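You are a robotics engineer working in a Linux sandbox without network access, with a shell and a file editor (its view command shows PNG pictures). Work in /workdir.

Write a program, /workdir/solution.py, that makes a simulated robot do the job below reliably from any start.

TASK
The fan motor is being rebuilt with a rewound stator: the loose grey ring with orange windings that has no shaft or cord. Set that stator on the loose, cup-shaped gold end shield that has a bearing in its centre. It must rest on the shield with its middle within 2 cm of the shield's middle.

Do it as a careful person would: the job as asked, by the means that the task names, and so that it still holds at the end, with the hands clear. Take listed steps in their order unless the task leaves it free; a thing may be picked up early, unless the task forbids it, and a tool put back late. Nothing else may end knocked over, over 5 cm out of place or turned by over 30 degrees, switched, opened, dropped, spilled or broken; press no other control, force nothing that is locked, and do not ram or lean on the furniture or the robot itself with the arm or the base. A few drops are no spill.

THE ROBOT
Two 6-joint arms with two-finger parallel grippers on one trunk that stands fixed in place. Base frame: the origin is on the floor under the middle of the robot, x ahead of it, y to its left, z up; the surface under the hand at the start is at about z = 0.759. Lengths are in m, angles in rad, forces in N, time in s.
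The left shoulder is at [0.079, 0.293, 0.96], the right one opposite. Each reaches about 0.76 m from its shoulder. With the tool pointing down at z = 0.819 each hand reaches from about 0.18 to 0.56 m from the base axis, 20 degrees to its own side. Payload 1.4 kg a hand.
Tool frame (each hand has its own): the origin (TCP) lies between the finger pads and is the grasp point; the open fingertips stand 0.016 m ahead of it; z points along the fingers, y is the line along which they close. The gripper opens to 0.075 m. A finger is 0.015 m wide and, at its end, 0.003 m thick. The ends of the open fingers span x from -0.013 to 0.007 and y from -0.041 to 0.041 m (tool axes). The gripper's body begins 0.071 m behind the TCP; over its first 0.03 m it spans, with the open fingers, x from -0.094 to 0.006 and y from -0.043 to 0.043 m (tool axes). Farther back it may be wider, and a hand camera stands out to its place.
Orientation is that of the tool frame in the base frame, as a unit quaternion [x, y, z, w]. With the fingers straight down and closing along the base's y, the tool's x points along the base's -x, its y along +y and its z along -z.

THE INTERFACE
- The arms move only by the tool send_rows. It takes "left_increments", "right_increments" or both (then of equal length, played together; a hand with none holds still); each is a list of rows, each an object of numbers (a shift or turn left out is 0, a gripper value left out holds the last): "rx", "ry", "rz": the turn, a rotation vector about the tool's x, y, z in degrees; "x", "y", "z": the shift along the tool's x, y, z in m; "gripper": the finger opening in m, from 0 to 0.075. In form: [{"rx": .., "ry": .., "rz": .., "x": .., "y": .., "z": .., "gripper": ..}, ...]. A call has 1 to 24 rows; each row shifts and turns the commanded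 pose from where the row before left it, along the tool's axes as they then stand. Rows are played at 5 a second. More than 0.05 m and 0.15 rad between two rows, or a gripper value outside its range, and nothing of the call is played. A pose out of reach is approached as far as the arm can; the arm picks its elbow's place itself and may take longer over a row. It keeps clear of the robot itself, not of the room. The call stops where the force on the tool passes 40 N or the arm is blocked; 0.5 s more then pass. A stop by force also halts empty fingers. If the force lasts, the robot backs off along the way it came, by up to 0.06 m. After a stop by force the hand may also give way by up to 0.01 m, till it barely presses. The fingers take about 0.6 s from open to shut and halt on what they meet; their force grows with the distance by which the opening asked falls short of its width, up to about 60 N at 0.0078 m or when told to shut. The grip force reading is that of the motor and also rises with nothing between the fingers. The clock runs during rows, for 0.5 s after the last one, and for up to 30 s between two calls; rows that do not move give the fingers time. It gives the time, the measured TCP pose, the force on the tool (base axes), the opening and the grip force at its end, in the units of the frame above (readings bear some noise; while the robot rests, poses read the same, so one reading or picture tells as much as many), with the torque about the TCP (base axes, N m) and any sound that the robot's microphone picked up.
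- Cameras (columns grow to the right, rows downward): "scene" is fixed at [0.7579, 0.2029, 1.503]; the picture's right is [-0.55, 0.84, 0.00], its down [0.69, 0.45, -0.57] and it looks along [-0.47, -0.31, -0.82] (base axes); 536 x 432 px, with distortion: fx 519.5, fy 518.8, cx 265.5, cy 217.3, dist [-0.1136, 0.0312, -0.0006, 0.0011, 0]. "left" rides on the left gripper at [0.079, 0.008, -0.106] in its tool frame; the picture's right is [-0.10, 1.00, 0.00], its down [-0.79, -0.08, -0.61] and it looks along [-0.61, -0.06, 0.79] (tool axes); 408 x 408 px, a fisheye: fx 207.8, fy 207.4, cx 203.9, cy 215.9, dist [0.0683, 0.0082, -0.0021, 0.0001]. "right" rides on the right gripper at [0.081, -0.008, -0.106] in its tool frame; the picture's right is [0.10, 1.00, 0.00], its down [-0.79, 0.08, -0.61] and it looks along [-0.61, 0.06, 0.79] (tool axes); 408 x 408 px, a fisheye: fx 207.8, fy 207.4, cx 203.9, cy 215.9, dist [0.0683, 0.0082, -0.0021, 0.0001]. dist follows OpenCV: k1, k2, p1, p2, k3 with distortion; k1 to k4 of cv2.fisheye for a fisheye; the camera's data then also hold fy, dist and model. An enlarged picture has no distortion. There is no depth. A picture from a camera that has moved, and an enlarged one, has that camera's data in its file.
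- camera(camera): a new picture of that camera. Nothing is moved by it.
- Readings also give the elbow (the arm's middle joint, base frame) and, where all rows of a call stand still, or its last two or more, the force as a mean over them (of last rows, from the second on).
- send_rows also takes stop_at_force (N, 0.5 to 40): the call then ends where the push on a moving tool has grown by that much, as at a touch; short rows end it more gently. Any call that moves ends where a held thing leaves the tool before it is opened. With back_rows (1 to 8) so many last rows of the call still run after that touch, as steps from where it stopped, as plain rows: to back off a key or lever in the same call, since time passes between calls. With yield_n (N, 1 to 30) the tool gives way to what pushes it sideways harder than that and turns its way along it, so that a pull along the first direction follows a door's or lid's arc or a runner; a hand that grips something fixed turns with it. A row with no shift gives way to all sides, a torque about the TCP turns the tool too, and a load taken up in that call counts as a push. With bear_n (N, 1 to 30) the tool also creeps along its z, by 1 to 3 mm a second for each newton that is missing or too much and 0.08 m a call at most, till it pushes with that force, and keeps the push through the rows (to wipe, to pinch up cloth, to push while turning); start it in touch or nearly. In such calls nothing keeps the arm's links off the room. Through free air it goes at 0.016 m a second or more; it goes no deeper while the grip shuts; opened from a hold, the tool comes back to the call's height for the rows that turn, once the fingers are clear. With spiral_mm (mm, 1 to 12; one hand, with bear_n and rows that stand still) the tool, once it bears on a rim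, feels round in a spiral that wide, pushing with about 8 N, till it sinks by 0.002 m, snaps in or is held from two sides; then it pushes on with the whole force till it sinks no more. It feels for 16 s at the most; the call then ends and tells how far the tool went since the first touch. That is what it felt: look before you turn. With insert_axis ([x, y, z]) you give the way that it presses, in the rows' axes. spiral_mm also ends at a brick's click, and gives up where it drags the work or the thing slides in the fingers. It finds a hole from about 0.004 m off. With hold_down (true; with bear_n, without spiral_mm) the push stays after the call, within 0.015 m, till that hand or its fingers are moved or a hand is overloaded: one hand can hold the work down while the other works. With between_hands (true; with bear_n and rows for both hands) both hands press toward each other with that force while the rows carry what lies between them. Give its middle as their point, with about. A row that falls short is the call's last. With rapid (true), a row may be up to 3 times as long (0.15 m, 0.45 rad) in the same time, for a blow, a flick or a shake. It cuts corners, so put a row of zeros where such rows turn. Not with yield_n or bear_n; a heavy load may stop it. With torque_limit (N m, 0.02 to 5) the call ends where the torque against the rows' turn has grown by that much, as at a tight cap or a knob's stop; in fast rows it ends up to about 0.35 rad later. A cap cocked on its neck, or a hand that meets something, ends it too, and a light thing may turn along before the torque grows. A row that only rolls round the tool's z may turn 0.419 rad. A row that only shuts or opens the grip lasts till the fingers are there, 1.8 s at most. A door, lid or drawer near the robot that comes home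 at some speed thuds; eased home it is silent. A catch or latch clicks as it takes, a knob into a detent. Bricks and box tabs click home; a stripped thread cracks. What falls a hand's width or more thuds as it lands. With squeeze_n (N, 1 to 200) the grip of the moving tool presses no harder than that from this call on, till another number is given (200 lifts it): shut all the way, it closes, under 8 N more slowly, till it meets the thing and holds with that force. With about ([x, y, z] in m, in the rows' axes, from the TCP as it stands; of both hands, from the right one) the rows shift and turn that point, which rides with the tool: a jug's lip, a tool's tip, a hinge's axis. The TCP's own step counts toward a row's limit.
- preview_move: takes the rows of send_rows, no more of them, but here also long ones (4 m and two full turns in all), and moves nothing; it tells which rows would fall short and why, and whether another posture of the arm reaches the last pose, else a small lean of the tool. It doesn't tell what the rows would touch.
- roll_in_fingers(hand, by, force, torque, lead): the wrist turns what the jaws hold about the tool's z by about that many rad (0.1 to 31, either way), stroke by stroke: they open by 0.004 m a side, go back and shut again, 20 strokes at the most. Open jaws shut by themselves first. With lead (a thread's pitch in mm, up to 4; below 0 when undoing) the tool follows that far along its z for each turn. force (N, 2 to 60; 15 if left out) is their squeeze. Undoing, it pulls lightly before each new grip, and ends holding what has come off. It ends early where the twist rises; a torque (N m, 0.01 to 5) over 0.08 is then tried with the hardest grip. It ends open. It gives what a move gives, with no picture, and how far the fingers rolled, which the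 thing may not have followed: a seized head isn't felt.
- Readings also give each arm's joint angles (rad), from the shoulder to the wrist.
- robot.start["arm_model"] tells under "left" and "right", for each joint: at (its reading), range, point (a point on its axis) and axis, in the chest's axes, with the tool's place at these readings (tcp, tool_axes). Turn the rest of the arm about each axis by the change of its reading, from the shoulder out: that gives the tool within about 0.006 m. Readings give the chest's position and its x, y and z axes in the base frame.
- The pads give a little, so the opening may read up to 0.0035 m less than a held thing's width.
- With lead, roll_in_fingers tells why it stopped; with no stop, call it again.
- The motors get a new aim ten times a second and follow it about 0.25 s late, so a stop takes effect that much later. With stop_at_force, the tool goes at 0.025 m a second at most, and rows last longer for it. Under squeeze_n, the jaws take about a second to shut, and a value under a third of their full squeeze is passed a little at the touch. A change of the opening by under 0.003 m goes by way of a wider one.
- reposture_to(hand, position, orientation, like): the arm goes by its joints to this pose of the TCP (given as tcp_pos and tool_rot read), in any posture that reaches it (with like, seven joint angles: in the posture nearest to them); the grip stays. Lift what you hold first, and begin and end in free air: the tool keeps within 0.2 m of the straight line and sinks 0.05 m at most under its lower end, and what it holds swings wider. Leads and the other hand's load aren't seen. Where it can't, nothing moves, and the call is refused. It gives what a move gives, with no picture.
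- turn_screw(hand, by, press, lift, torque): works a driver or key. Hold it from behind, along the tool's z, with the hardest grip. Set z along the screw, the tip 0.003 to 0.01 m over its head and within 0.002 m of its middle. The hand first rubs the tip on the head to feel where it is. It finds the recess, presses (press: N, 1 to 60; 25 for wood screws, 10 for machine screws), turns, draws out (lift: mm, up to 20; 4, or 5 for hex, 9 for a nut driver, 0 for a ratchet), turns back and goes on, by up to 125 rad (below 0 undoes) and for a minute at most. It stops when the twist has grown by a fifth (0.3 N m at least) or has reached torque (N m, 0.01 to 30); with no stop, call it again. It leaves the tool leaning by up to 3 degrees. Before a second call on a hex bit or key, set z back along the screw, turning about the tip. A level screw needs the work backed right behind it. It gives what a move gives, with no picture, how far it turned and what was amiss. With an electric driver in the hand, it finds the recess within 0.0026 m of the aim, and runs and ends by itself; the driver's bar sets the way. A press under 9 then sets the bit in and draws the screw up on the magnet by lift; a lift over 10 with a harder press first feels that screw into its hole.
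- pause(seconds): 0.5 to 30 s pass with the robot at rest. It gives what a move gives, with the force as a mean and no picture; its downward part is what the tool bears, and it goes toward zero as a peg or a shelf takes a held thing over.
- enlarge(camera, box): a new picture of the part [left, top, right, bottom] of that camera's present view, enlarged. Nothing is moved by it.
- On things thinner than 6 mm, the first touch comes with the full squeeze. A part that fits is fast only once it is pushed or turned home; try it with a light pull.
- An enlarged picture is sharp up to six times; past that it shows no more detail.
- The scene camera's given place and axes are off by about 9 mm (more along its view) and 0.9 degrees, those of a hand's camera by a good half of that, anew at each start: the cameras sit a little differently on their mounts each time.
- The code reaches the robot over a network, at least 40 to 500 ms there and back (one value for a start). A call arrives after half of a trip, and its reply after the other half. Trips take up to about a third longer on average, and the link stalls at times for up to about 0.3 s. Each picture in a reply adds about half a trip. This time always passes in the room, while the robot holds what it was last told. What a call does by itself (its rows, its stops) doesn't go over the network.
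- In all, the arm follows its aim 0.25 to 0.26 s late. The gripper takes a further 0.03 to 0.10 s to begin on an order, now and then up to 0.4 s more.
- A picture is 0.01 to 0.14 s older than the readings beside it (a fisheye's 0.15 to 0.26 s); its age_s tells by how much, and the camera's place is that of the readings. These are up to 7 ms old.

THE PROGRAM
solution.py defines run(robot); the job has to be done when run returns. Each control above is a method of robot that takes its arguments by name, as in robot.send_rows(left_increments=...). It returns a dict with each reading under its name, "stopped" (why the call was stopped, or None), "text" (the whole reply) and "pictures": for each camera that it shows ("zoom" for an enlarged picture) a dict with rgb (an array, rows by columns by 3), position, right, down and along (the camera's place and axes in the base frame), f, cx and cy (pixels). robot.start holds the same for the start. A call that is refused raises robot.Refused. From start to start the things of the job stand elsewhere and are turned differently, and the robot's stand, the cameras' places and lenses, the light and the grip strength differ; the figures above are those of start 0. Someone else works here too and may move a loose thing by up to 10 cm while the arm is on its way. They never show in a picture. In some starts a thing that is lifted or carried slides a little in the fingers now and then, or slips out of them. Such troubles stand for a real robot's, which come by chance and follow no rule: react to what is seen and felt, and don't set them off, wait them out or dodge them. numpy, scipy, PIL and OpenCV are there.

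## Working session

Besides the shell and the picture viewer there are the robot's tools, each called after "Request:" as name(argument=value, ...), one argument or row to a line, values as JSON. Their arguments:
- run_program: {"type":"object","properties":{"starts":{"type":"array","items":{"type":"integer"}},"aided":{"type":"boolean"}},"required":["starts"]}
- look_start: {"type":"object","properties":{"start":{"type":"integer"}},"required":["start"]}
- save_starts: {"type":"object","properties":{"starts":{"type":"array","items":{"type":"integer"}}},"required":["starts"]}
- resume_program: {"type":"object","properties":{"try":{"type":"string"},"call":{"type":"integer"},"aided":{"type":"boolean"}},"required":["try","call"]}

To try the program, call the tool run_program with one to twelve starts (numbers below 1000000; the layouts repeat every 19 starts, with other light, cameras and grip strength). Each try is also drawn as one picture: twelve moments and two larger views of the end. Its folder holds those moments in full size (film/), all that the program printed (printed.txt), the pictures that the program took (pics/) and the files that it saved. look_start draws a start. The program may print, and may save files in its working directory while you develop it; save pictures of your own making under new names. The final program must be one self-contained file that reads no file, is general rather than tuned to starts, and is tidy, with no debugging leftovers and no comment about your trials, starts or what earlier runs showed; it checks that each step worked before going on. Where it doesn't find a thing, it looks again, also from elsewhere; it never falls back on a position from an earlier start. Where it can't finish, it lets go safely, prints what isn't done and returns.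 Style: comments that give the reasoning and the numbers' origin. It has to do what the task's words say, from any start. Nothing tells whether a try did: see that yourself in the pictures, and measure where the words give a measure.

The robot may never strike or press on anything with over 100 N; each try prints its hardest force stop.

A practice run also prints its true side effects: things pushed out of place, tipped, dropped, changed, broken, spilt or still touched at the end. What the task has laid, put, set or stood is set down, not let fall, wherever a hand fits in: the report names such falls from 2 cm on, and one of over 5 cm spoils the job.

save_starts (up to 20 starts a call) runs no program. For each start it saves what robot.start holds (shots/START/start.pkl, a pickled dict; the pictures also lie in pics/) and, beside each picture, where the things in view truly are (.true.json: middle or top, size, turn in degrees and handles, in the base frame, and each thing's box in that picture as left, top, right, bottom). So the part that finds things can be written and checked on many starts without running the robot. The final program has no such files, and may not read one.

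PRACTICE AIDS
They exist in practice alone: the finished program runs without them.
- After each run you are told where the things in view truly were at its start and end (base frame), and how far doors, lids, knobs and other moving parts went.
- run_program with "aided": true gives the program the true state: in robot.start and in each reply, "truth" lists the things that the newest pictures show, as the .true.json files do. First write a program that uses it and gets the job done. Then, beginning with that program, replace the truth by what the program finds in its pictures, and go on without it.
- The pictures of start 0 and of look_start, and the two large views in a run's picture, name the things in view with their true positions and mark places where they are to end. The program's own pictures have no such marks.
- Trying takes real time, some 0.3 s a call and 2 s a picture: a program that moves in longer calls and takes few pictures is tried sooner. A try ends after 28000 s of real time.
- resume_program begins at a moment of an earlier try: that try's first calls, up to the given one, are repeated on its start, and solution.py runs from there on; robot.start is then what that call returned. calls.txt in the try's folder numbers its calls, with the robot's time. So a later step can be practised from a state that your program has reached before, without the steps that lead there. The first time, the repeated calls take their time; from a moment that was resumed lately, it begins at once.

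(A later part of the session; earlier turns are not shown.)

```bash
cd /workdir && cat mk.sh && wc -l src/*.py && cat src/a_vision.py
```

```text
#!/bin/sh
# mk.sh dev : with logging;  mk.sh : the final program
cd /workdir
if [ "$1" = dev ]; then cat src/a_vision.py src/b_robot.py src/c_job.py src/z_dev.py $2 > solution.py; else cat src/a_vision.py src/b_robot.py src/c_job.py > solution.py; fi
python3 -c "import ast;ast.parse(open('solution.py').read())"
  531 src/a_vision.py
  198 src/b_robot.py
  390 src/c_job.py
   13 src/x_prev.py
   53 src/z_dev.py
 1185 total
"""Set the rewound stator on the loose end shield of the fan motor.

Both parts are spotted by colour and then measured by fitting edge models to enlarged pictures.
The arm is soft and its readings are some degrees off, so every fine move is steered by what the
hand's own camera sees: fingers, stator and shield in one picture, relative to each other.
The stator is pinched by its upper winding, carried low, and its lower winding is let into the
shield's cup until the iron stack lies on the flange.

Lengths are in m and angles in rad, in the base frame unless said otherwise. The parts' sizes were
measured in enlarged pictures.
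"""
from contextlib import suppress
from functools import partial
from itertools import product

import cv2
import numpy as np
from scipy.optimize import least_squares
from scipy.spatial.transform import Rotation

MM = 0.001
DEG = np.pi / 180
UP = np.array([0.0, 0.0, 1.0])
BENCH_Z = 0.759  # From the robot's description; only the first, coarse search leans on it.


class Setback(Exception):
    """A step did not work out; the job lets go safely and takes it up afresh."""


# ---------------------------------------------------------------- Geometry

def turn(vector):
    return Rotation.from_rotvec(vector).as_matrix()


def rotvec(matrix):
    return Rotation.from_matrix(matrix).as_rotvec()


def unit(v):
    return v / (np.linalg.norm(v, axis=-1, keepdims=True) + 1e-12)


def heading(yaw):
    return np.array([np.cos(yaw), np.sin(yaw), 0.0])


def level_distance(a, b):
    return np.linalg.norm((a - b)[..., :2], axis=-1)


def angle_between(a, b):
    return np.arctan2(np.linalg.norm(np.cross(a, b)), a @ b)


def swing(a, b):
    """The shortest rotation that takes direction a to direction b."""
    return turn(unit(np.cross(a, b)) * angle_between(a, b))


class Pose:
    """A rigid placement; called with points, it maps them out of its own frame."""

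    def __init__(self, rot, pos):
        self.rot, self.pos = np.array(rot, float), np.array(pos, float)
        self.axis = self.rot[:, 2]

    def __call__(self, points):
        return points @ self.rot.T + self.pos

    def __mul__(self, other):
        return Pose(self.rot @ other.rot, self(other.pos))

    def __sub__(self, other):
        """The shift and the rotation vector that lead from the other pose to this one."""
        return np.r_[self.pos - other.pos, rotvec(self.rot @ other.rot.T)]

    def local(self, points):
        return (points - self.pos) @ self.rot

    def inverse(self):
        return Pose(self.rot.T, -self.pos @ self.rot)

    def nudged(self, delta):
        return Pose(turn(delta[3:]) @ self.rot, self.pos + delta[:3])

    def raised(self, height):
        return Pose(self.rot, self.pos + height * UP)


# ---------------------------------------------------------------- Edge models

# What the picture does on crossing an edge to the right of its tangent.
ANY, LIGHTER, DARKER, LESS_RED = range(4)


def circle(radius, z, count, centre=(0.0, 0.0)):
    angle = (np.arange(count) + 0.5) * 2 * np.pi / count
    out = np.stack([np.cos(angle), np.sin(angle), 0 * angle], -1)
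    return out * radius + [*centre, z], np.cross(UP, out)


def straight(x, ys, z):
    return np.stack([0 * ys + x, ys, 0 * ys + z], -1), np.tile([0.0, 1.0, 0.0], (len(ys), 1))


def grazed(radius, z, wide, high, eye, side, count):
    """The outer (side 1) or inner (-1) line along which the sight grazes a ring of oval section.

    Gives its points, its tangents and the points' heights over the ring's middle.
    """
    middle, along = circle(radius, z, count)
    out, ray = np.cross(along, UP), eye - middle
    angle = np.arctan2(ray[:, 2] / high, (ray * out).sum(1) / wide) - side * np.pi / 2
    height = high * np.sin(angle)
    return middle + out * wide * np.cos(angle)[:, None] + UP * height[:, None], side * along, height


def four_times(points, tangents):
    turns = [turn(UP * k * np.pi / 2) for k in range(4)]
    return np.vstack([points @ t.T for t in turns]), np.vstack([tangents @ t.T for t in turns])


def bundle(curves):
    """Join (points, tangents, kind, weight) curves into four arrays with one row a point."""
    points, tangents, kinds, weights = zip(*[
        (p, t, np.full(len(p), kind), np.full(len(p), weight)) for p, t, kind, weight in curves])
    return np.vstack(points), np.vstack(tangents), np.hstack(kinds), np.hstack(weights)


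def screened(solid, points, eye, slack):
    """Which points have the solid, grown by slack, between them and the eye."""
    steps = np.geomspace(1, 140, 40)[:, None, None] * MM
    return solid.contains(points + steps * unit(eye - points), slack).any(0)


class Stator:
    """A square iron stack with rounded corners and a ring of winding on either face.

    The origin is its middle and z its axis; it looks the same either way up.
    """
    name = "stator"
    REST = 23 * MM  # Height of the origin over what it stands on.
    FLAT, CORNER, STACK, BORE = 36.5 * MM, 44 * MM, 7 * MM, 21.2 * MM
    HOLE_AT, HOLE = 28 * MM, 2.25 * MM
    COIL_R, COIL_Z, COIL_WIDE, COIL_HIGH = 27.4 * MM, 16.3 * MM, 4.5 * MM, 6.7 * MM
    FOOT = -REST * UP  # The middle of the lower winding's underside.

    def contains(self, p, slack):
        r, z = np.hypot(p[..., 0], p[..., 1]), abs(p[..., 2])
        stack = ((abs(p[..., :2]).max(-1) < self.FLAT + slack) & (r < self.CORNER + slack)
                 & (r > self.BORE - slack) & (z < self.STACK + slack))
        coil = np.hypot((r - self.COIL_R) / (self.COIL_WIDE + slack),
                        np.maximum(z - self.COIL_Z, 0) / (self.COIL_HIGH + slack)) < 1
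        return stack | coil

    def edges(self, eye):
        # The winding is lumpy, so it counts for less than the iron's crisp edges.
        coil = self.COIL_R, self.COIL_Z, self.COIL_WIDE, self.COIL_HIGH
        curves = [(*grazed(*coil, eye, side, 64)[:2], LESS_RED, 0.3) for side in (1, -1)]
        arc, along = circle(self.CORNER, 0.0, 120)
        corner = abs(arc).max(1) < self.FLAT - 0.5 * MM
        for z in (self.STACK, -self.STACK):
            curves.append((*four_times(*straight(self.FLAT, np.linspace(-20, 20, 17) * MM, z)), ANY, 1.0))
            curves.append((arc[corner] + z * UP, along[corner], ANY, 0.6))
        curves.append((*four_times(*circle(self.HOLE, self.STACK, 10, [self.HOLE_AT] * 2)), LIGHTER, 1.0))
        curves.append((*circle(self.BORE, -self.STACK, 48), ANY, 0.6))
        model = bundle(curves)
        seen = ~screened(self, model[0], eye, -0.4 * MM)
        return [column[seen] for column in model]


class Shield:
    """A cup with a square flange and a bearing in its floor; the origin is the middle of its mouth."""
    name = "end shield"
    REST = 24 * MM
    FLAT, ROUND, RIM, SHEET = 35.9 * MM, 16.1 * MM, 34.3 * MM, 1.5 * MM
    WALL, FILLET = 35.6 * MM, 8 * MM
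    HOLE_AT, HOLE = 27.8 * MM, 1.8 * MM
    BEARING_Z = -15.7 * MM
    # Where the bearing's dark bore, bright inner race, dark seal and bright outer race end.
    BEARING = ((3.9 * MM, LIGHTER), (5.8 * MM, DARKER), (9 * MM, LIGHTER), (12.6 * MM, DARKER))

    def in_sight(self, points, eye):
        """Points inside the cup show only through its mouth, those outside only past its flange."""
        at_mouth = (points - (eye - points) * (points[:, 2] / (eye[2] - points[:, 2] + 1e-9))[:, None])[:, :2]
        past = np.linalg.norm(np.maximum(abs(at_mouth) - self.FLAT + self.ROUND, 0), axis=1) - self.ROUND
        return (points[:, 2] >= -self.SHEET) | np.where(
            points[:, 2] == self.BEARING_Z, np.hypot(*at_mouth.T) < self.RIM, past > 2.5 * MM)

    def edges(self, eye):
        curves = [(*circle(r, self.BEARING_Z, int(r / 0.4 / MM)), kind, 1.0) for r, kind in self.BEARING]
        # One side has a cut-out 20 mm wide, which the model leaves out of account.
        curves.append((*circle(self.RIM, 0.0, 72), ANY, 0.7))
        inset = self.FLAT - self.ROUND
        side = straight(self.FLAT, np.linspace(-inset, inset, 17), 0.0)
        arc = circle(self.ROUND, 0.0, 44, [inset] * 2)
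        outline, along = four_times(*(np.vstack([s, a[:11]]) for s, a in zip(side, arc)))
        curves.append((outline, along, ANY, 1.0))
        facing = (np.cross(along, UP) * unit(eye - outline)).sum(1) > 0.3
        curves.append((outline[facing] - self.SHEET * UP, along[facing], ANY, 0.5))
        curves.append((*four_times(*circle(self.HOLE, 0.0, 8, [self.HOLE_AT] * 2)), ANY, 0.7))
        outline, along, height = grazed(self.WALL - self.FILLET, self.FILLET - self.REST,
                                        self.FILLET, self.FILLET, eye, 1, 96)
        curves.append((outline[height < 0], along[height < 0], ANY, 1.0))
        model = bundle(curves)
        seen = self.in_sight(model[0], eye)
        return [column[seen] for column in model]

    def bearing_contrast(self, view, pose):
        """How much brighter both races are than the seal between them, as a logarithm; 0 if hidden."""
        levels = []
        for (inner, _), (outer, _) in zip(self.BEARING, self.BEARING[1:]):
            ring = circle((inner + outer) / 2, self.BEARING_Z, 36)[0]
            ring = pose(ring[self.in_sight(ring, pose.local(view.eye))])
            ring = ring[view.shows(ring)]
            if len(ring) < 9:
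                return 0.0
            levels.append(np.log(np.median(view.sample(view.project(ring))[:, 0])))
        return min(levels[0], levels[2]) - levels[1]


class Stand:
    """The plate that the robot stands on, which overhangs the bench; 8 mm are added all round."""
    LOW, HIGH = np.array([-0.2, -0.44, 0.78]), np.array([0.168, 0.44, 0.855])

    def contains(self, p, slack):
        return ((p > self.LOW - slack) & (p < self.HIGH + slack)).all(-1)


class Fingers:
    """The two tapering fingers, in the tool frame."""
    TIP = np.array([6, 0, 16]) * MM  # The corner of the pads that is nearest the camera.
    OUTLINE = np.array([[-22, 0, -13], [-10.6, 0, 0], [0, 0, 0], [0, 2.9, 0], [0, 7.75, -26.4]]) * MM

    def __init__(self, opening):
        self.tip = self.TIP + [0, opening / 2, 0]

    def contains(self, p, slack):
        # The slopes are those of the outline's first and last stretch.
        x, y, back = p[..., 0] - self.tip[0], abs(p[..., 1]) - self.tip[1], self.tip[2] - p[..., 2]
        return ((back > -slack) & (x < slack) & (x > -10.6 * MM - 0.88 * back - slack)
                & (y > -slack) & (y < 2.9 * MM + 0.18 * back + slack))

    def edges(self, eye):
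        curves = []
        for side in (1, -1):
            corners = (self.OUTLINE + self.tip) * [1, side, 1]
            for a, b, count in zip(corners, corners[1:], (8, 8, 5, 12)):
                share = np.linspace(0.15, 0.85, count)[:, None]
                curves.append((a + share * (b - a), np.tile(unit(b - a), (count, 1)), ANY, 1.0))
        return bundle(curves)


STATOR, SHIELD, STAND = Stator(), Shield(), Stand()


# ---------------------------------------------------------------- Pictures

def look_up(image, uv):
    where = np.clip(uv.reshape(len(uv), -1, 2), -1e4, 1e4).astype(np.float32)
    values = cv2.remap(image, where, None, cv2.INTER_LINEAR, borderMode=cv2.BORDER_REPLICATE)
    return values.reshape(uv.shape[:-1] + image.shape[2:])


class View:
    """A picture, the camera's pose, and the solids known to stand in front of things."""

    def __init__(self, picture, camera, screens=()):
        self.picture, self.camera, self.eye = picture, camera, camera.pos
        self.screens = list(screens)
        self.size = np.array(picture["rgb"].shape[1::-1])
        red, green, blue = cv2.split(picture["rgb"].astype(np.float32))
        # Brightness, redness, yellowness. Contrasts are divided by the first; the 12 grey levels
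        # added to it keep the grain of dark places from counting as edges.
        self.channels = cv2.merge([(red + green + blue) / 3 + 12, red - green, green - blue])
        self.blurred, self.cluttered = {}, {}

    def project(self, points):
        x, y, z = np.moveaxis(self.camera.local(points), -1, 0)
        lens = self.picture
        model, k = lens.get("model"), lens.get("dist")
        if model == "fisheye":
            r = np.hypot(x, y) + 1e-12
            angle = np.minimum(np.arctan2(r, z), np.pi / 2)
            scale = angle * np.polyval([*k[::-1], 1], angle ** 2) / r
            a, b = x * scale, y * scale
        else:
            a, b = x / np.maximum(z, MM), y / np.maximum(z, MM)
            if model == "radial":
                r2 = np.minimum(a * a + b * b, 1.0)  # The polynomial folds back far outside the picture.
                scale = 1 + k[0] * r2 + k[1] * r2 ** 2 + k[4] * r2 ** 3
                a, b = (a * scale + 2 * k[2] * a * b + k[3] * (r2 + 2 * a * a),
                        b * scale + 2 * k[3] * a * b + k[2] * (r2 + 2 * b * b))
        return np.stack([lens["cx"] + lens["f"] * a, lens["cy"] + lens.get("fy", lens["f"]) * b], -1)

    def covers(self, uv):
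        return ((uv >= 4) & (uv <= self.size - 5)).all(-1)

    def shows(self, points):
        seen = self.covers(self.project(points)) & ~screened(STAND, points, self.eye, 0.0)
        for solid, place in self.screens:
            seen &= ~screened(solid, place.local(points), place.local(self.eye), MM)
        return seen

    def sample(self, uv, blur=0.7):
        if blur not in self.blurred:
            self.blurred[blur] = cv2.GaussianBlur(self.channels, (0, 0), blur)
        return look_up(self.blurred[blur], uv)

    def clutter(self, uv, reach):
        """The mean contrast round these pixels, between points that lie reach to either side."""
        if reach not in self.cluttered:
            smooth = cv2.GaussianBlur(self.channels, (0, 0), 0.5 * reach)
            slope = np.linalg.norm(np.gradient(smooth, axis=(0, 1)), axis=(0, 3)) / smooth[..., 0]
            self.cluttered[reach] = cv2.GaussianBlur(2 * reach * slope, (0, 0), 4 * reach)
        return look_up(self.cluttered[reach], uv)

    def sight_axes(self, point):
        """Two directions across the line of sight to a point, and the one along it."""
        ray = unit(point - self.eye)
        side = unit(np.cross(ray, self.camera.rot[:, 1]))
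        return np.array([side, np.cross(ray, side), ray])

    def scale(self, point):
        """Pixels per metre across the line of sight at a point."""
        steps = self.project(point + MM * self.sight_axes(point)[:2]) - self.project(point)
        return np.sqrt(abs(np.linalg.det(steps))) / MM

    def plan(self, centre, half, step):
        """The picture laid out on a level square: its points, their values, and which are in view."""
        count = round(half / step)
        grid = np.arange(-count, count + 1) * step
        points = centre + np.stack(np.broadcast_arrays(grid[:, None], grid[None, :], 0.0), -1)
        uv = self.project(points)
        return points, self.sample(uv), self.covers(uv)

    def edges(self, part, pose):
        """The part's visible edge points with their pixel places, tangents, normals, kinds, weights."""
        points, tangents, kinds, weights = part.edges(pose.local(self.eye))
        uv, seen = self.project(pose(points)), self.shows(pose(points))
        along = unit(self.project(pose(points + 0.1 * MM * tangents)) - uv)
        normal = np.stack([-along[:, 1], along[:, 0]], -1)
        return [column[seen] for column in (points, uv, along, normal, kinds, weights)]


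# ---------------------------------------------------------------- Fitting a model to a picture

FEWEST_POINTS = 30  # Five for each of a pose's six unknowns.
SPREADS = np.array([2, 2, 1.5, 1.2, 0.9, 0.7, 0.5, 0.5]) * MM  # How far edges are sought, round by round.
# A model laid on the wrong place picks up a score of 0.25 to 0.45 from the texture; one that is
# right has 0.5 to 0.8.
TRUSTED, SURE = 0.48, 0.58


def edge_strength(jump, kinds):
    choices = [np.linalg.norm(jump, axis=-1), jump[..., 0], -jump[..., 0], -jump[..., 1]]
    return np.maximum(np.choose(kinds[:, None], choices), 0)


def edges_across(view, edges, scale, reach):
    """The picture's edges along each model point's normal: offsets in pixels, and contrasts at them."""
    _, uv, along, normal, kinds, _ = edges
    step = max(0.5, 0.15 * MM * scale)
    count = int(np.ceil(reach / step)) + 3
    offsets = np.arange(-count, count + 1) * step
    line = uv[:, None] + offsets[None, :, None] * normal[:, None]
    values = sum(view.sample(line + k * 0.5 * MM * scale * along[:, None]) for k in (-1, 0, 1)) / 3
    strength = edge_strength(values[:, 4:] - values[:, :-4], kinds) / values[..., 0].mean(1, keepdims=True)
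    before, here, after = strength[:, :-2], strength[:, 1:-1], strength[:, 2:]
    # Only peaks count; a parabola through each places it between the samples.
    fraction = np.clip(0.5 * (before - after) / np.minimum(before - 2 * here + after, -1e-6), -0.5, 0.5)
    return offsets[3:-3] + fraction * step, here * (here >= before) * (here > after)


def score_of(view, part, pose):
    """The share of the model's points that lie on the strongest edge within 3.5 mm, however faint."""
    edges, scale = view.edges(part, pose), view.scale(pose.pos)
    if len(edges[0]) < FEWEST_POINTS:
        return 0.0
    offsets, contrast = edges_across(view, edges, scale, 3.5 * MM * scale)
    near = contrast * np.exp(-0.5 * (offsets / max(0.4 * MM * scale, 0.7)) ** 2)
    return float(np.average(near.max(1) / (contrast.max(1) + 0.02), weights=edges[5]))  # 2 % is grain.


def fit(view, part, start, slack=0.06):
    """Draw the model onto the picture's edges by robust least squares; gives score and pose.

    A weak spring (20 mm, slack rad) holds it to the start in what the picture does not tell.
    """
    pose, spring = start, np.diag(np.repeat([20 * MM, slack], 3) ** -2.0)
    for spread in SPREADS:
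        edges, scale = view.edges(part, pose), view.scale(pose.pos)
        points, uv, _, normal, _, weights = edges
        if len(points) < FEWEST_POINTS:
            break
        pixels = max(spread * scale, 0.7)
        offsets, contrast = edges_across(view, edges, scale, 2.5 * pixels)
        # Merit levels off above 12 % contrast, so that glints do not outweigh plain edges.
        merit = contrast / (contrast + 0.12) * np.exp(-0.5 * (offsets / pixels) ** 2)
        miss, weights = offsets[np.arange(len(merit)), merit.argmax(1)], weights * merit.max(1)
        jacobian = np.stack([((view.project(pose.nudged(1e-5 * d)(points)) - uv) * normal).sum(1) / 1e-5
                             for d in np.eye(6)], 1)
        delta = np.zeros(6)
        for _ in range(4):
            w = weights / (pixels ** 2 + 4 * (miss - jacobian @ delta) ** 2)
            delta = np.linalg.solve(jacobian.T @ (w[:, None] * jacobian) + spring,
                                    jacobian.T @ (w * miss) - spring @ (pose - start))
        pose = pose.nudged(delta)
    return score_of(view, part, pose), pose


def scan(view, part, pose, across, depth):
    """Shift the model, unturned, over a grid across and along the sight; gives the best merit and pose."""
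    step = 1.5 * MM  # Within the first of SPREADS, so that a fit can take over.
    edges = view.edges(part, pose)
    if len(edges[0]) < FEWEST_POINTS:
        return 0.0, pose
    points, _, _, normal, kinds, weights = (column[::1 + len(column) // 150] for column in edges)
    # A step in depth moves the parts' corners, 44 mm out, by as much as one across.
    steps = step, step, step * np.linalg.norm(pose.pos - view.eye) / STATOR.CORNER
    ranges = [np.arange(-round(r / s), round(r / s) + 1) * s for r, s in zip((across, across, depth), steps)]
    shifts = np.stack(np.meshgrid(*ranges), -1).reshape(-1, 3) @ view.sight_axes(pose.pos)
    uv = view.project(pose(points)[:, None] + shifts)
    reach = max(1.0, round(0.6 * step * view.scale(pose.pos), 1))
    ahead, behind = (view.sample(uv + k * reach * normal[:, None], 0.5 * reach) for k in (1, -1))
    strength = 2 * edge_strength(ahead - behind, kinds) / (ahead + behind)[..., 0]
    # An edge counts by how far it stands out, or the winding's texture would draw every model to it.
    merit = np.average(strength / (strength + 0.04 + 1.5 * view.clutter(uv, reach)), axis=0, weights=weights)
    return merit.max(), Pose(pose.rot, pose.pos + shifts[merit.argmax()])


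def best_of(results):
    return max(results, key=lambda result: result[0])


# ---------------------------------------------------------------- Finding a part

def peaks(score, points, count, apart):
    score, found = score.copy(), []
    while len(found) < count and score.max() > 0:
        best = np.unravel_index(score.argmax(), score.shape)
        found.append((float(score[best]), points[best]))
        score[level_distance(points, points[best]) < apart] = 0
    return found


def ring_contrast(image, step, inner, outer):
    """By how much a ring (radii in mm) exceeds another one round it, at each pixel.

    Of eight sectors the second to fourth weakest count: an edge or a stripe then scores nothing,
    while a finger may cover one sector.
    """
    count = int(max(*inner, *outer) * MM / step) + 1
    a, b = np.mgrid[-count:count + 1, -count:count + 1] * step / MM
    radius, sector = np.hypot(a, b), np.round(np.arctan2(a, b) / (np.pi / 4)) % 8
    contrasts = []
    for k in range(8):
        plus, minus = ((radius >= low) & (radius < high) & (sector == k) for low, high in (inner, outer))
        kernel = plus / plus.sum() - minus / minus.sum()
        contrasts.append(cv2.filter2D(image.astype(np.float32), -1, kernel.astype(np.float32)))
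    return np.maximum(np.sort(contrasts, 0)[1:4].mean(0), 0)


def spot(view, part, near, radius, count):
    """Places within radius of a point that have the part's colour and size, the likeliest first."""
    step = 3 * MM if radius > 0.1 else 1.5 * MM
    lift = UP * (STATOR.COIL_Z if part is STATOR else SHIELD.BEARING_Z / 2)
    points, plan, in_view = view.plan(near + lift, radius + 60 * MM, step)
    red, yellow = plan[..., 1] / plan[..., 0], plan[..., 2] / plan[..., 0]
    if part is STATOR:
        score = ring_contrast(np.clip(red, -0.1, 0.6), step, (22, 32), (42, 52))
    else:
        # Yellower than the bench but not orange, and full of fine reflections, unlike paint.
        gold = np.clip(yellow, 0, 0.5) - 2 * np.maximum(red - 0.2, 0)
        light = np.log(plan[..., 0])
        detail = np.minimum(abs(light - cv2.GaussianBlur(light, (0, 0), 4.5 * MM / step)), 0.1)
        score = np.sqrt(np.prod([ring_contrast(image, step, (10, 32), (48, 60)) for image in (gold, detail)], 0))
    return peaks(score * in_view * (level_distance(points, near) < radius), points - lift, count, 50 * MM)


def spot_bearing(view, near, radius):
    """Places for the shield that show a bearing's bright inner race between dark bore and seal."""
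    step, lift = 0.4 * MM, UP * SHIELD.BEARING_Z
    points, plan, in_view = view.plan(near + lift, radius + 12 * MM, step)
    rings = np.hypot(*np.mgrid[-28:29, -28:29]) * step / MM
    kernel = 0
    for low, high, weight in ((0, 3.4, -0.3), (4.1, 5.6, 0.5), (6.2, 8.6, -0.7), (9.3, 11, 0.5)):
        band = (rings >= low) & (rings < high)
        kernel = kernel + weight * band / band.sum()
    score = cv2.filter2D(np.log(plan[..., 0]), -1, kernel.astype(np.float32))
    return peaks(score * in_view * (level_distance(points, near) < radius), points - lift, 2, 10 * MM)


def fit_any_yaw(view, part, seeds, across):
    """The best fit from these poses, each tried at all turns about its axis (the parts are square)."""
    guesses = [scan(view, part, Pose(seed.rot @ turn(UP * yaw * DEG), seed.pos), across, 45 * MM)
               for seed in seeds for yaw in range(0, 90, 6)]
    guesses.sort(key=lambda guess: -guess[0])
    return [fit(view, part, pose) for _, pose in guesses[:4]]


def locate(view, part, guess, radius):
    """Score and pose of a part that lies within radius of a guess, turned any way about its axis."""
    def seeds(found):
        return [Pose(guess.rot, point) for _, point in found]

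    fits = [(0.0, guess)]
    blob = seeds(spot(view, part, guess.pos, radius, 1)) or [guess]
    searches = [(blob, 6 * MM if part is STATOR else 12 * MM), ([guess], 12 * MM)]
    if part is SHIELD:
        searches.insert(0, (seeds(spot_bearing(view, guess.pos, radius)), 1.5 * MM))
    else:
        # After a slip it may lie askew, with one side in the cup or on its rim.
        askew = [Pose(turn(18 * DEG * heading(k * np.pi / 4)) @ guess.rot, blob[0].pos) for k in range(8)]
        searches.append((askew, 6 * MM))
    for poses, across in searches:
        fits += fit_any_yaw(view, part, poses, across)
        if best_of(fits)[0] > SURE:
            break
    return best_of(fits)


def track(view, part, expected):
    """Score and pose of a part that should be within a few millimetres of where it is expected."""
    starts = expected, scan(view, part, expected, 6 * MM, 6 * MM)[1]
    best = best_of([fit(view, part, start, 0.03) for start in starts])
    if best[0] > SURE:
        return best
    return best_of([best, locate(view, part, expected, 30 * MM)])
```

```bash
cd /workdir && cat src/b_robot.py
```

```text
# ---------------------------------------------------------------- The robot

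class Camera:
    """The scene camera, or the one that an arm carries."""

    def __init__(self, robot, name, arm=None):
        self.robot, self.name, self.arm = robot, name, arm
        self.lens = robot.start["pictures"][name]
        axes = np.array([self.lens[k] for k in ("right", "down", "along")], float).T
        self.mount = Pose(Rotation.from_matrix(axes).as_matrix(), self.lens["position"])
        if arm:
            self.mount = arm.tool.inverse() * self.mount

    def view(self, picture):
        if not self.arm:
            return View(picture, self.mount)
        return View(picture, self.arm.tool * self.mount, [(Fingers(self.arm.opening), self.arm.tool)])

    def whole(self):
        return self.view(self.robot.camera(camera=self.name)["pictures"][self.name])

    def zoom(self, point, half):
        """An enlarged view that reaches half (m) to each side of a point; None if that is out of sight."""
        if self.arm:
            self.arm.settle()
        wide = self.view(self.lens)
        middle, reach = wide.project(point), half * wide.scale(point)
        if not wide.covers(middle):
            return None
        box = np.r_[np.maximum(middle - reach, 0), np.minimum(middle + reach, wide.size)]
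        return self.view(self.robot.enlarge(camera=self.name, box=[int(v) for v in box])["pictures"]["zoom"])


def tool_axes(yaw, lean):
    """Fingers down, but leaning towards the heading yaw; they close across that heading."""
    return turn(UP * yaw) @ turn([0, np.pi - lean, 0])


def rows_along(poses):
    steps = [before.inverse() * after for before, after in zip(poses, poses[1:])]
    return [dict(zip(("x", "y", "z", "rx", "ry", "rz"), np.r_[s.pos, rotvec(s.rot) / DEG].tolist())) for s in steps]


class Arm:
    """One arm, aimed so that the tool, rather than the command, arrives at a goal."""
    # How far each joint trails its command by friction (rad), from sweeping it to and fro.
    FRICTION = np.array([3, 8, 6, 5, 4, 4]) * 1e-3
    # The stator's 4 N over each joint's stiffness (N m/rad): the sag per metre of lever.
    GIVE = 4.0 / np.array([80, 80, 80, 10, 10, 10])
    OPEN = 0.075

    def __init__(self, robot, hand):
        self.robot, self.hand, self.reading = robot, hand, robot.start
        model = robot.start["arm_model"][hand]
        limits = np.array(model["range"])
        self.free = limits[:, 1] > limits[:, 0]  # The model lists a seventh joint that is fixed.
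        self.limits = limits[self.free].T
        self.limits[0, 2] = 0.4  # By the model the elbow is straight at 0.24, where it cannot be steered.
        self.home, self.points, self.axes = (np.array(model[k])[self.free] for k in ("at", "point", "axis"))
        self.chest = Pose(np.array(robot.start["chest axes"]).T, robot.start["chest position"])
        self.home_tool = Pose(np.array(model["tool_axes"]).T, model["tcp"])
        self.base = self.chest(self.points[0])
        self.skew = np.eye(3)  # The tool's true axes in those that are read; see level().
        self.start = self.tool
        self.camera = Camera(robot, hand, self)
        self.folded = self.calibrated = False
        self.reset_aim()

    def reset_aim(self):
        """Take the command to be where the arm is, as at the start or after a stop."""
        self.aim, self.way, self.load = self.joints, np.zeros(6), 0.0

    @property
    def tool(self):
        rot = Rotation.from_quat(self.reading[self.hand + "_tool_rot"]).as_matrix()
        return Pose(rot @ self.skew, self.reading[self.hand + "_tcp_pos"])

    @property
    def joints(self):
        return np.array(self.reading[self.hand + "_joint angles"])[self.free]

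    @property
    def opening(self):
        return self.reading[self.hand + "_opening"]

    def forward(self, joints):
        """The tool's pose as the robot would read it at these joint angles, and its Jacobian."""
        pose, axes, points = self.chest, [], []
        for rot, axis, point in zip(turn(self.axes * (joints - self.home)[:, None]), self.axes, self.points):
            axes.append(pose.rot @ axis)
            points.append(pose(point))
            pose = pose * Pose(rot, point - rot @ point)
        tool = pose * self.home_tool
        return tool, np.hstack([np.cross(axes, tool.pos - np.array(points)), axes]).T

    def inverse(self, goal, joints):
        """The joint angles near the given ones that come nearest to a goal, and by how much they miss."""
        goal = Pose(goal.rot @ self.skew.T, goal.pos)
        weights = np.array([1, 1, 1, 0.2, 0.2, 0.2])  # A radian counts as the hand's length.
        best = least_squares(lambda q: weights * (self.forward(q)[0] - goal), np.clip(joints, *self.limits),
                             lambda q: weights[:, None] * self.forward(q)[1], self.limits, xtol=1e-5, max_nfev=30)
        return best.x, np.linalg.norm(best.fun)

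    def reaches(self, goal, elbow):
        """Whether a goal can be had with the elbow at this angle or more, and no joint at its stop."""
        joints, miss = self.inverse(goal, self.home)
        return miss < MM and joints[2] > elbow and abs(joints - self.limits).min() > 0.1

    def clears(self, goals):
        """Whether the robot says that the hand gets through these poses without meeting the robot itself."""
        poses = [self.forward(self.aim)[0]] + [Pose(goal.rot @ self.skew.T, goal.pos) for goal in goals]
        return "fall short" not in self.robot.preview_move(**{self.hand + "_increments": rows_along(poses)})["text"]

    def send(self, rows):
        self.reading = self.robot.send_rows(**{self.hand + "_increments": rows})
        trouble = self.reading["stopped"] or "out of reach" in self.reading["text"] and "out of reach"
        if trouble:
            self.reset_aim()
            raise Setback(f"the {self.hand} arm did not get through ({trouble})")

    def shift_aim(self, aim, speed):
        """Lead the command along a straight line to the pose of these joint angles."""
        start = self.forward(self.aim)[0]
        delta = self.forward(aim)[0] - start
        # Five rows a second, each well within the limit of 0.15 rad; long moves begin and end softly.
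        count = int(max(np.linalg.norm(delta[:3]) * 5 / speed, np.linalg.norm(delta[3:]) / 0.1)) + 1
        shares = np.r_[0.4, np.ones(count), 0.4] if count > 2 else np.ones(count)
        rows = rows_along([start.nudged(delta * share) for share in np.cumsum(np.r_[0, shares]) / shares.sum()])
        self.folded = False
        for first in range(0, len(rows), 24):
            self.send(rows[first:first + 24])
        self.aim = aim

    def sag(self, joints, load):
        return load * self.GIVE * self.forward(joints)[1][2]

    def move(self, goal, speed, within=None, load=None):
        """Go to a goal in a straight line; with within (m), correct up to twice more.

        The command leads the goal by the sag under the load (1: the stator), by the friction of each
        joint in the way that it goes, and by whatever else the tool trails it now. So against
        something solid, each move presses harder by its own length, at some 0.3 N a millimetre.
        """
        load = self.load if load is None else load
        for _ in range(3 if within else 1):
            now, target = (self.inverse(pose, self.joints)[0] for pose in (self.tool, goal))
            rest = self.aim - now - self.sag(now, self.load) - self.way * self.FRICTION
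            # Less than 1.5 mrad is within the rounding of the readings and no reason to reverse.
            self.way = np.where(abs(target - now) > 1.5e-3, np.sign(target - now), self.way)
            self.load = load
            self.shift_aim(target + self.sag(target, load) + self.way * self.FRICTION + rest, speed)
            if not within or np.linalg.norm(goal.pos - self.tool.pos) < within:
                return

    def relax(self):
        """Bring the command to where the arm is, so that it does not spring when it lets go."""
        self.shift_aim(self.joints, 0.03)
        self.way, self.load = np.zeros(6), 0.0

    def grip(self, opening):
        self.send([{"gripper": opening}, {}])

    def settle(self):
        """A fisheye's picture is up to 0.26 s old, so the arm has to have stood still that long."""
        self.reading = self.robot.pause(seconds=0.5)

    def fold(self):
        """Draw the hand up and back over the shoulder, out of the other arm's way."""
        if self.folded:
            return
        joints = np.r_[self.joints[0], -0.85, 2.15, 1.3, np.pi / 2, 0.0]
        tool, like = self.forward(joints)[0], np.zeros(len(self.free))
        like[self.free] = joints
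        self.reading = self.robot.reposture_to(
            hand=self.hand, position=tool.pos.tolist(), like=like.tolist(),
            orientation=Rotation.from_matrix(tool.rot).as_quat().tolist())
        self.reset_aim()
        if self.reading["stopped"]:
            raise Setback(f"the {self.hand} arm was stopped: {self.reading['stopped']}")
        self.folded = True

    def calibrate(self):
        """Shift the camera's mount until it sees the fingers where they are; it is up to 2 cm off."""
        view = self.camera.zoom(self.tool(Fingers.TIP), 62 * MM)
        view.screens.clear()
        fingers = Fingers(self.opening)
        score, seen = fit(view, fingers, scan(view, fingers, self.tool, 13 * MM, 18 * MM)[1], 0.002)
        if score > TRUSTED:
            mount = self.camera.mount
            self.camera.mount, self.calibrated = Pose(mount.rot, mount.pos - self.tool.local(seen.pos)), True

    def level(self, seen):
        """Use a part that stands upright as a spirit level for the hand; gives the part's righted pose."""
        tool = self.tool
        self.skew = self.skew @ tool.rot.T @ swing(seen.axis, UP) @ tool.rot
        return self.tool * tool.inverse() * seen
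```

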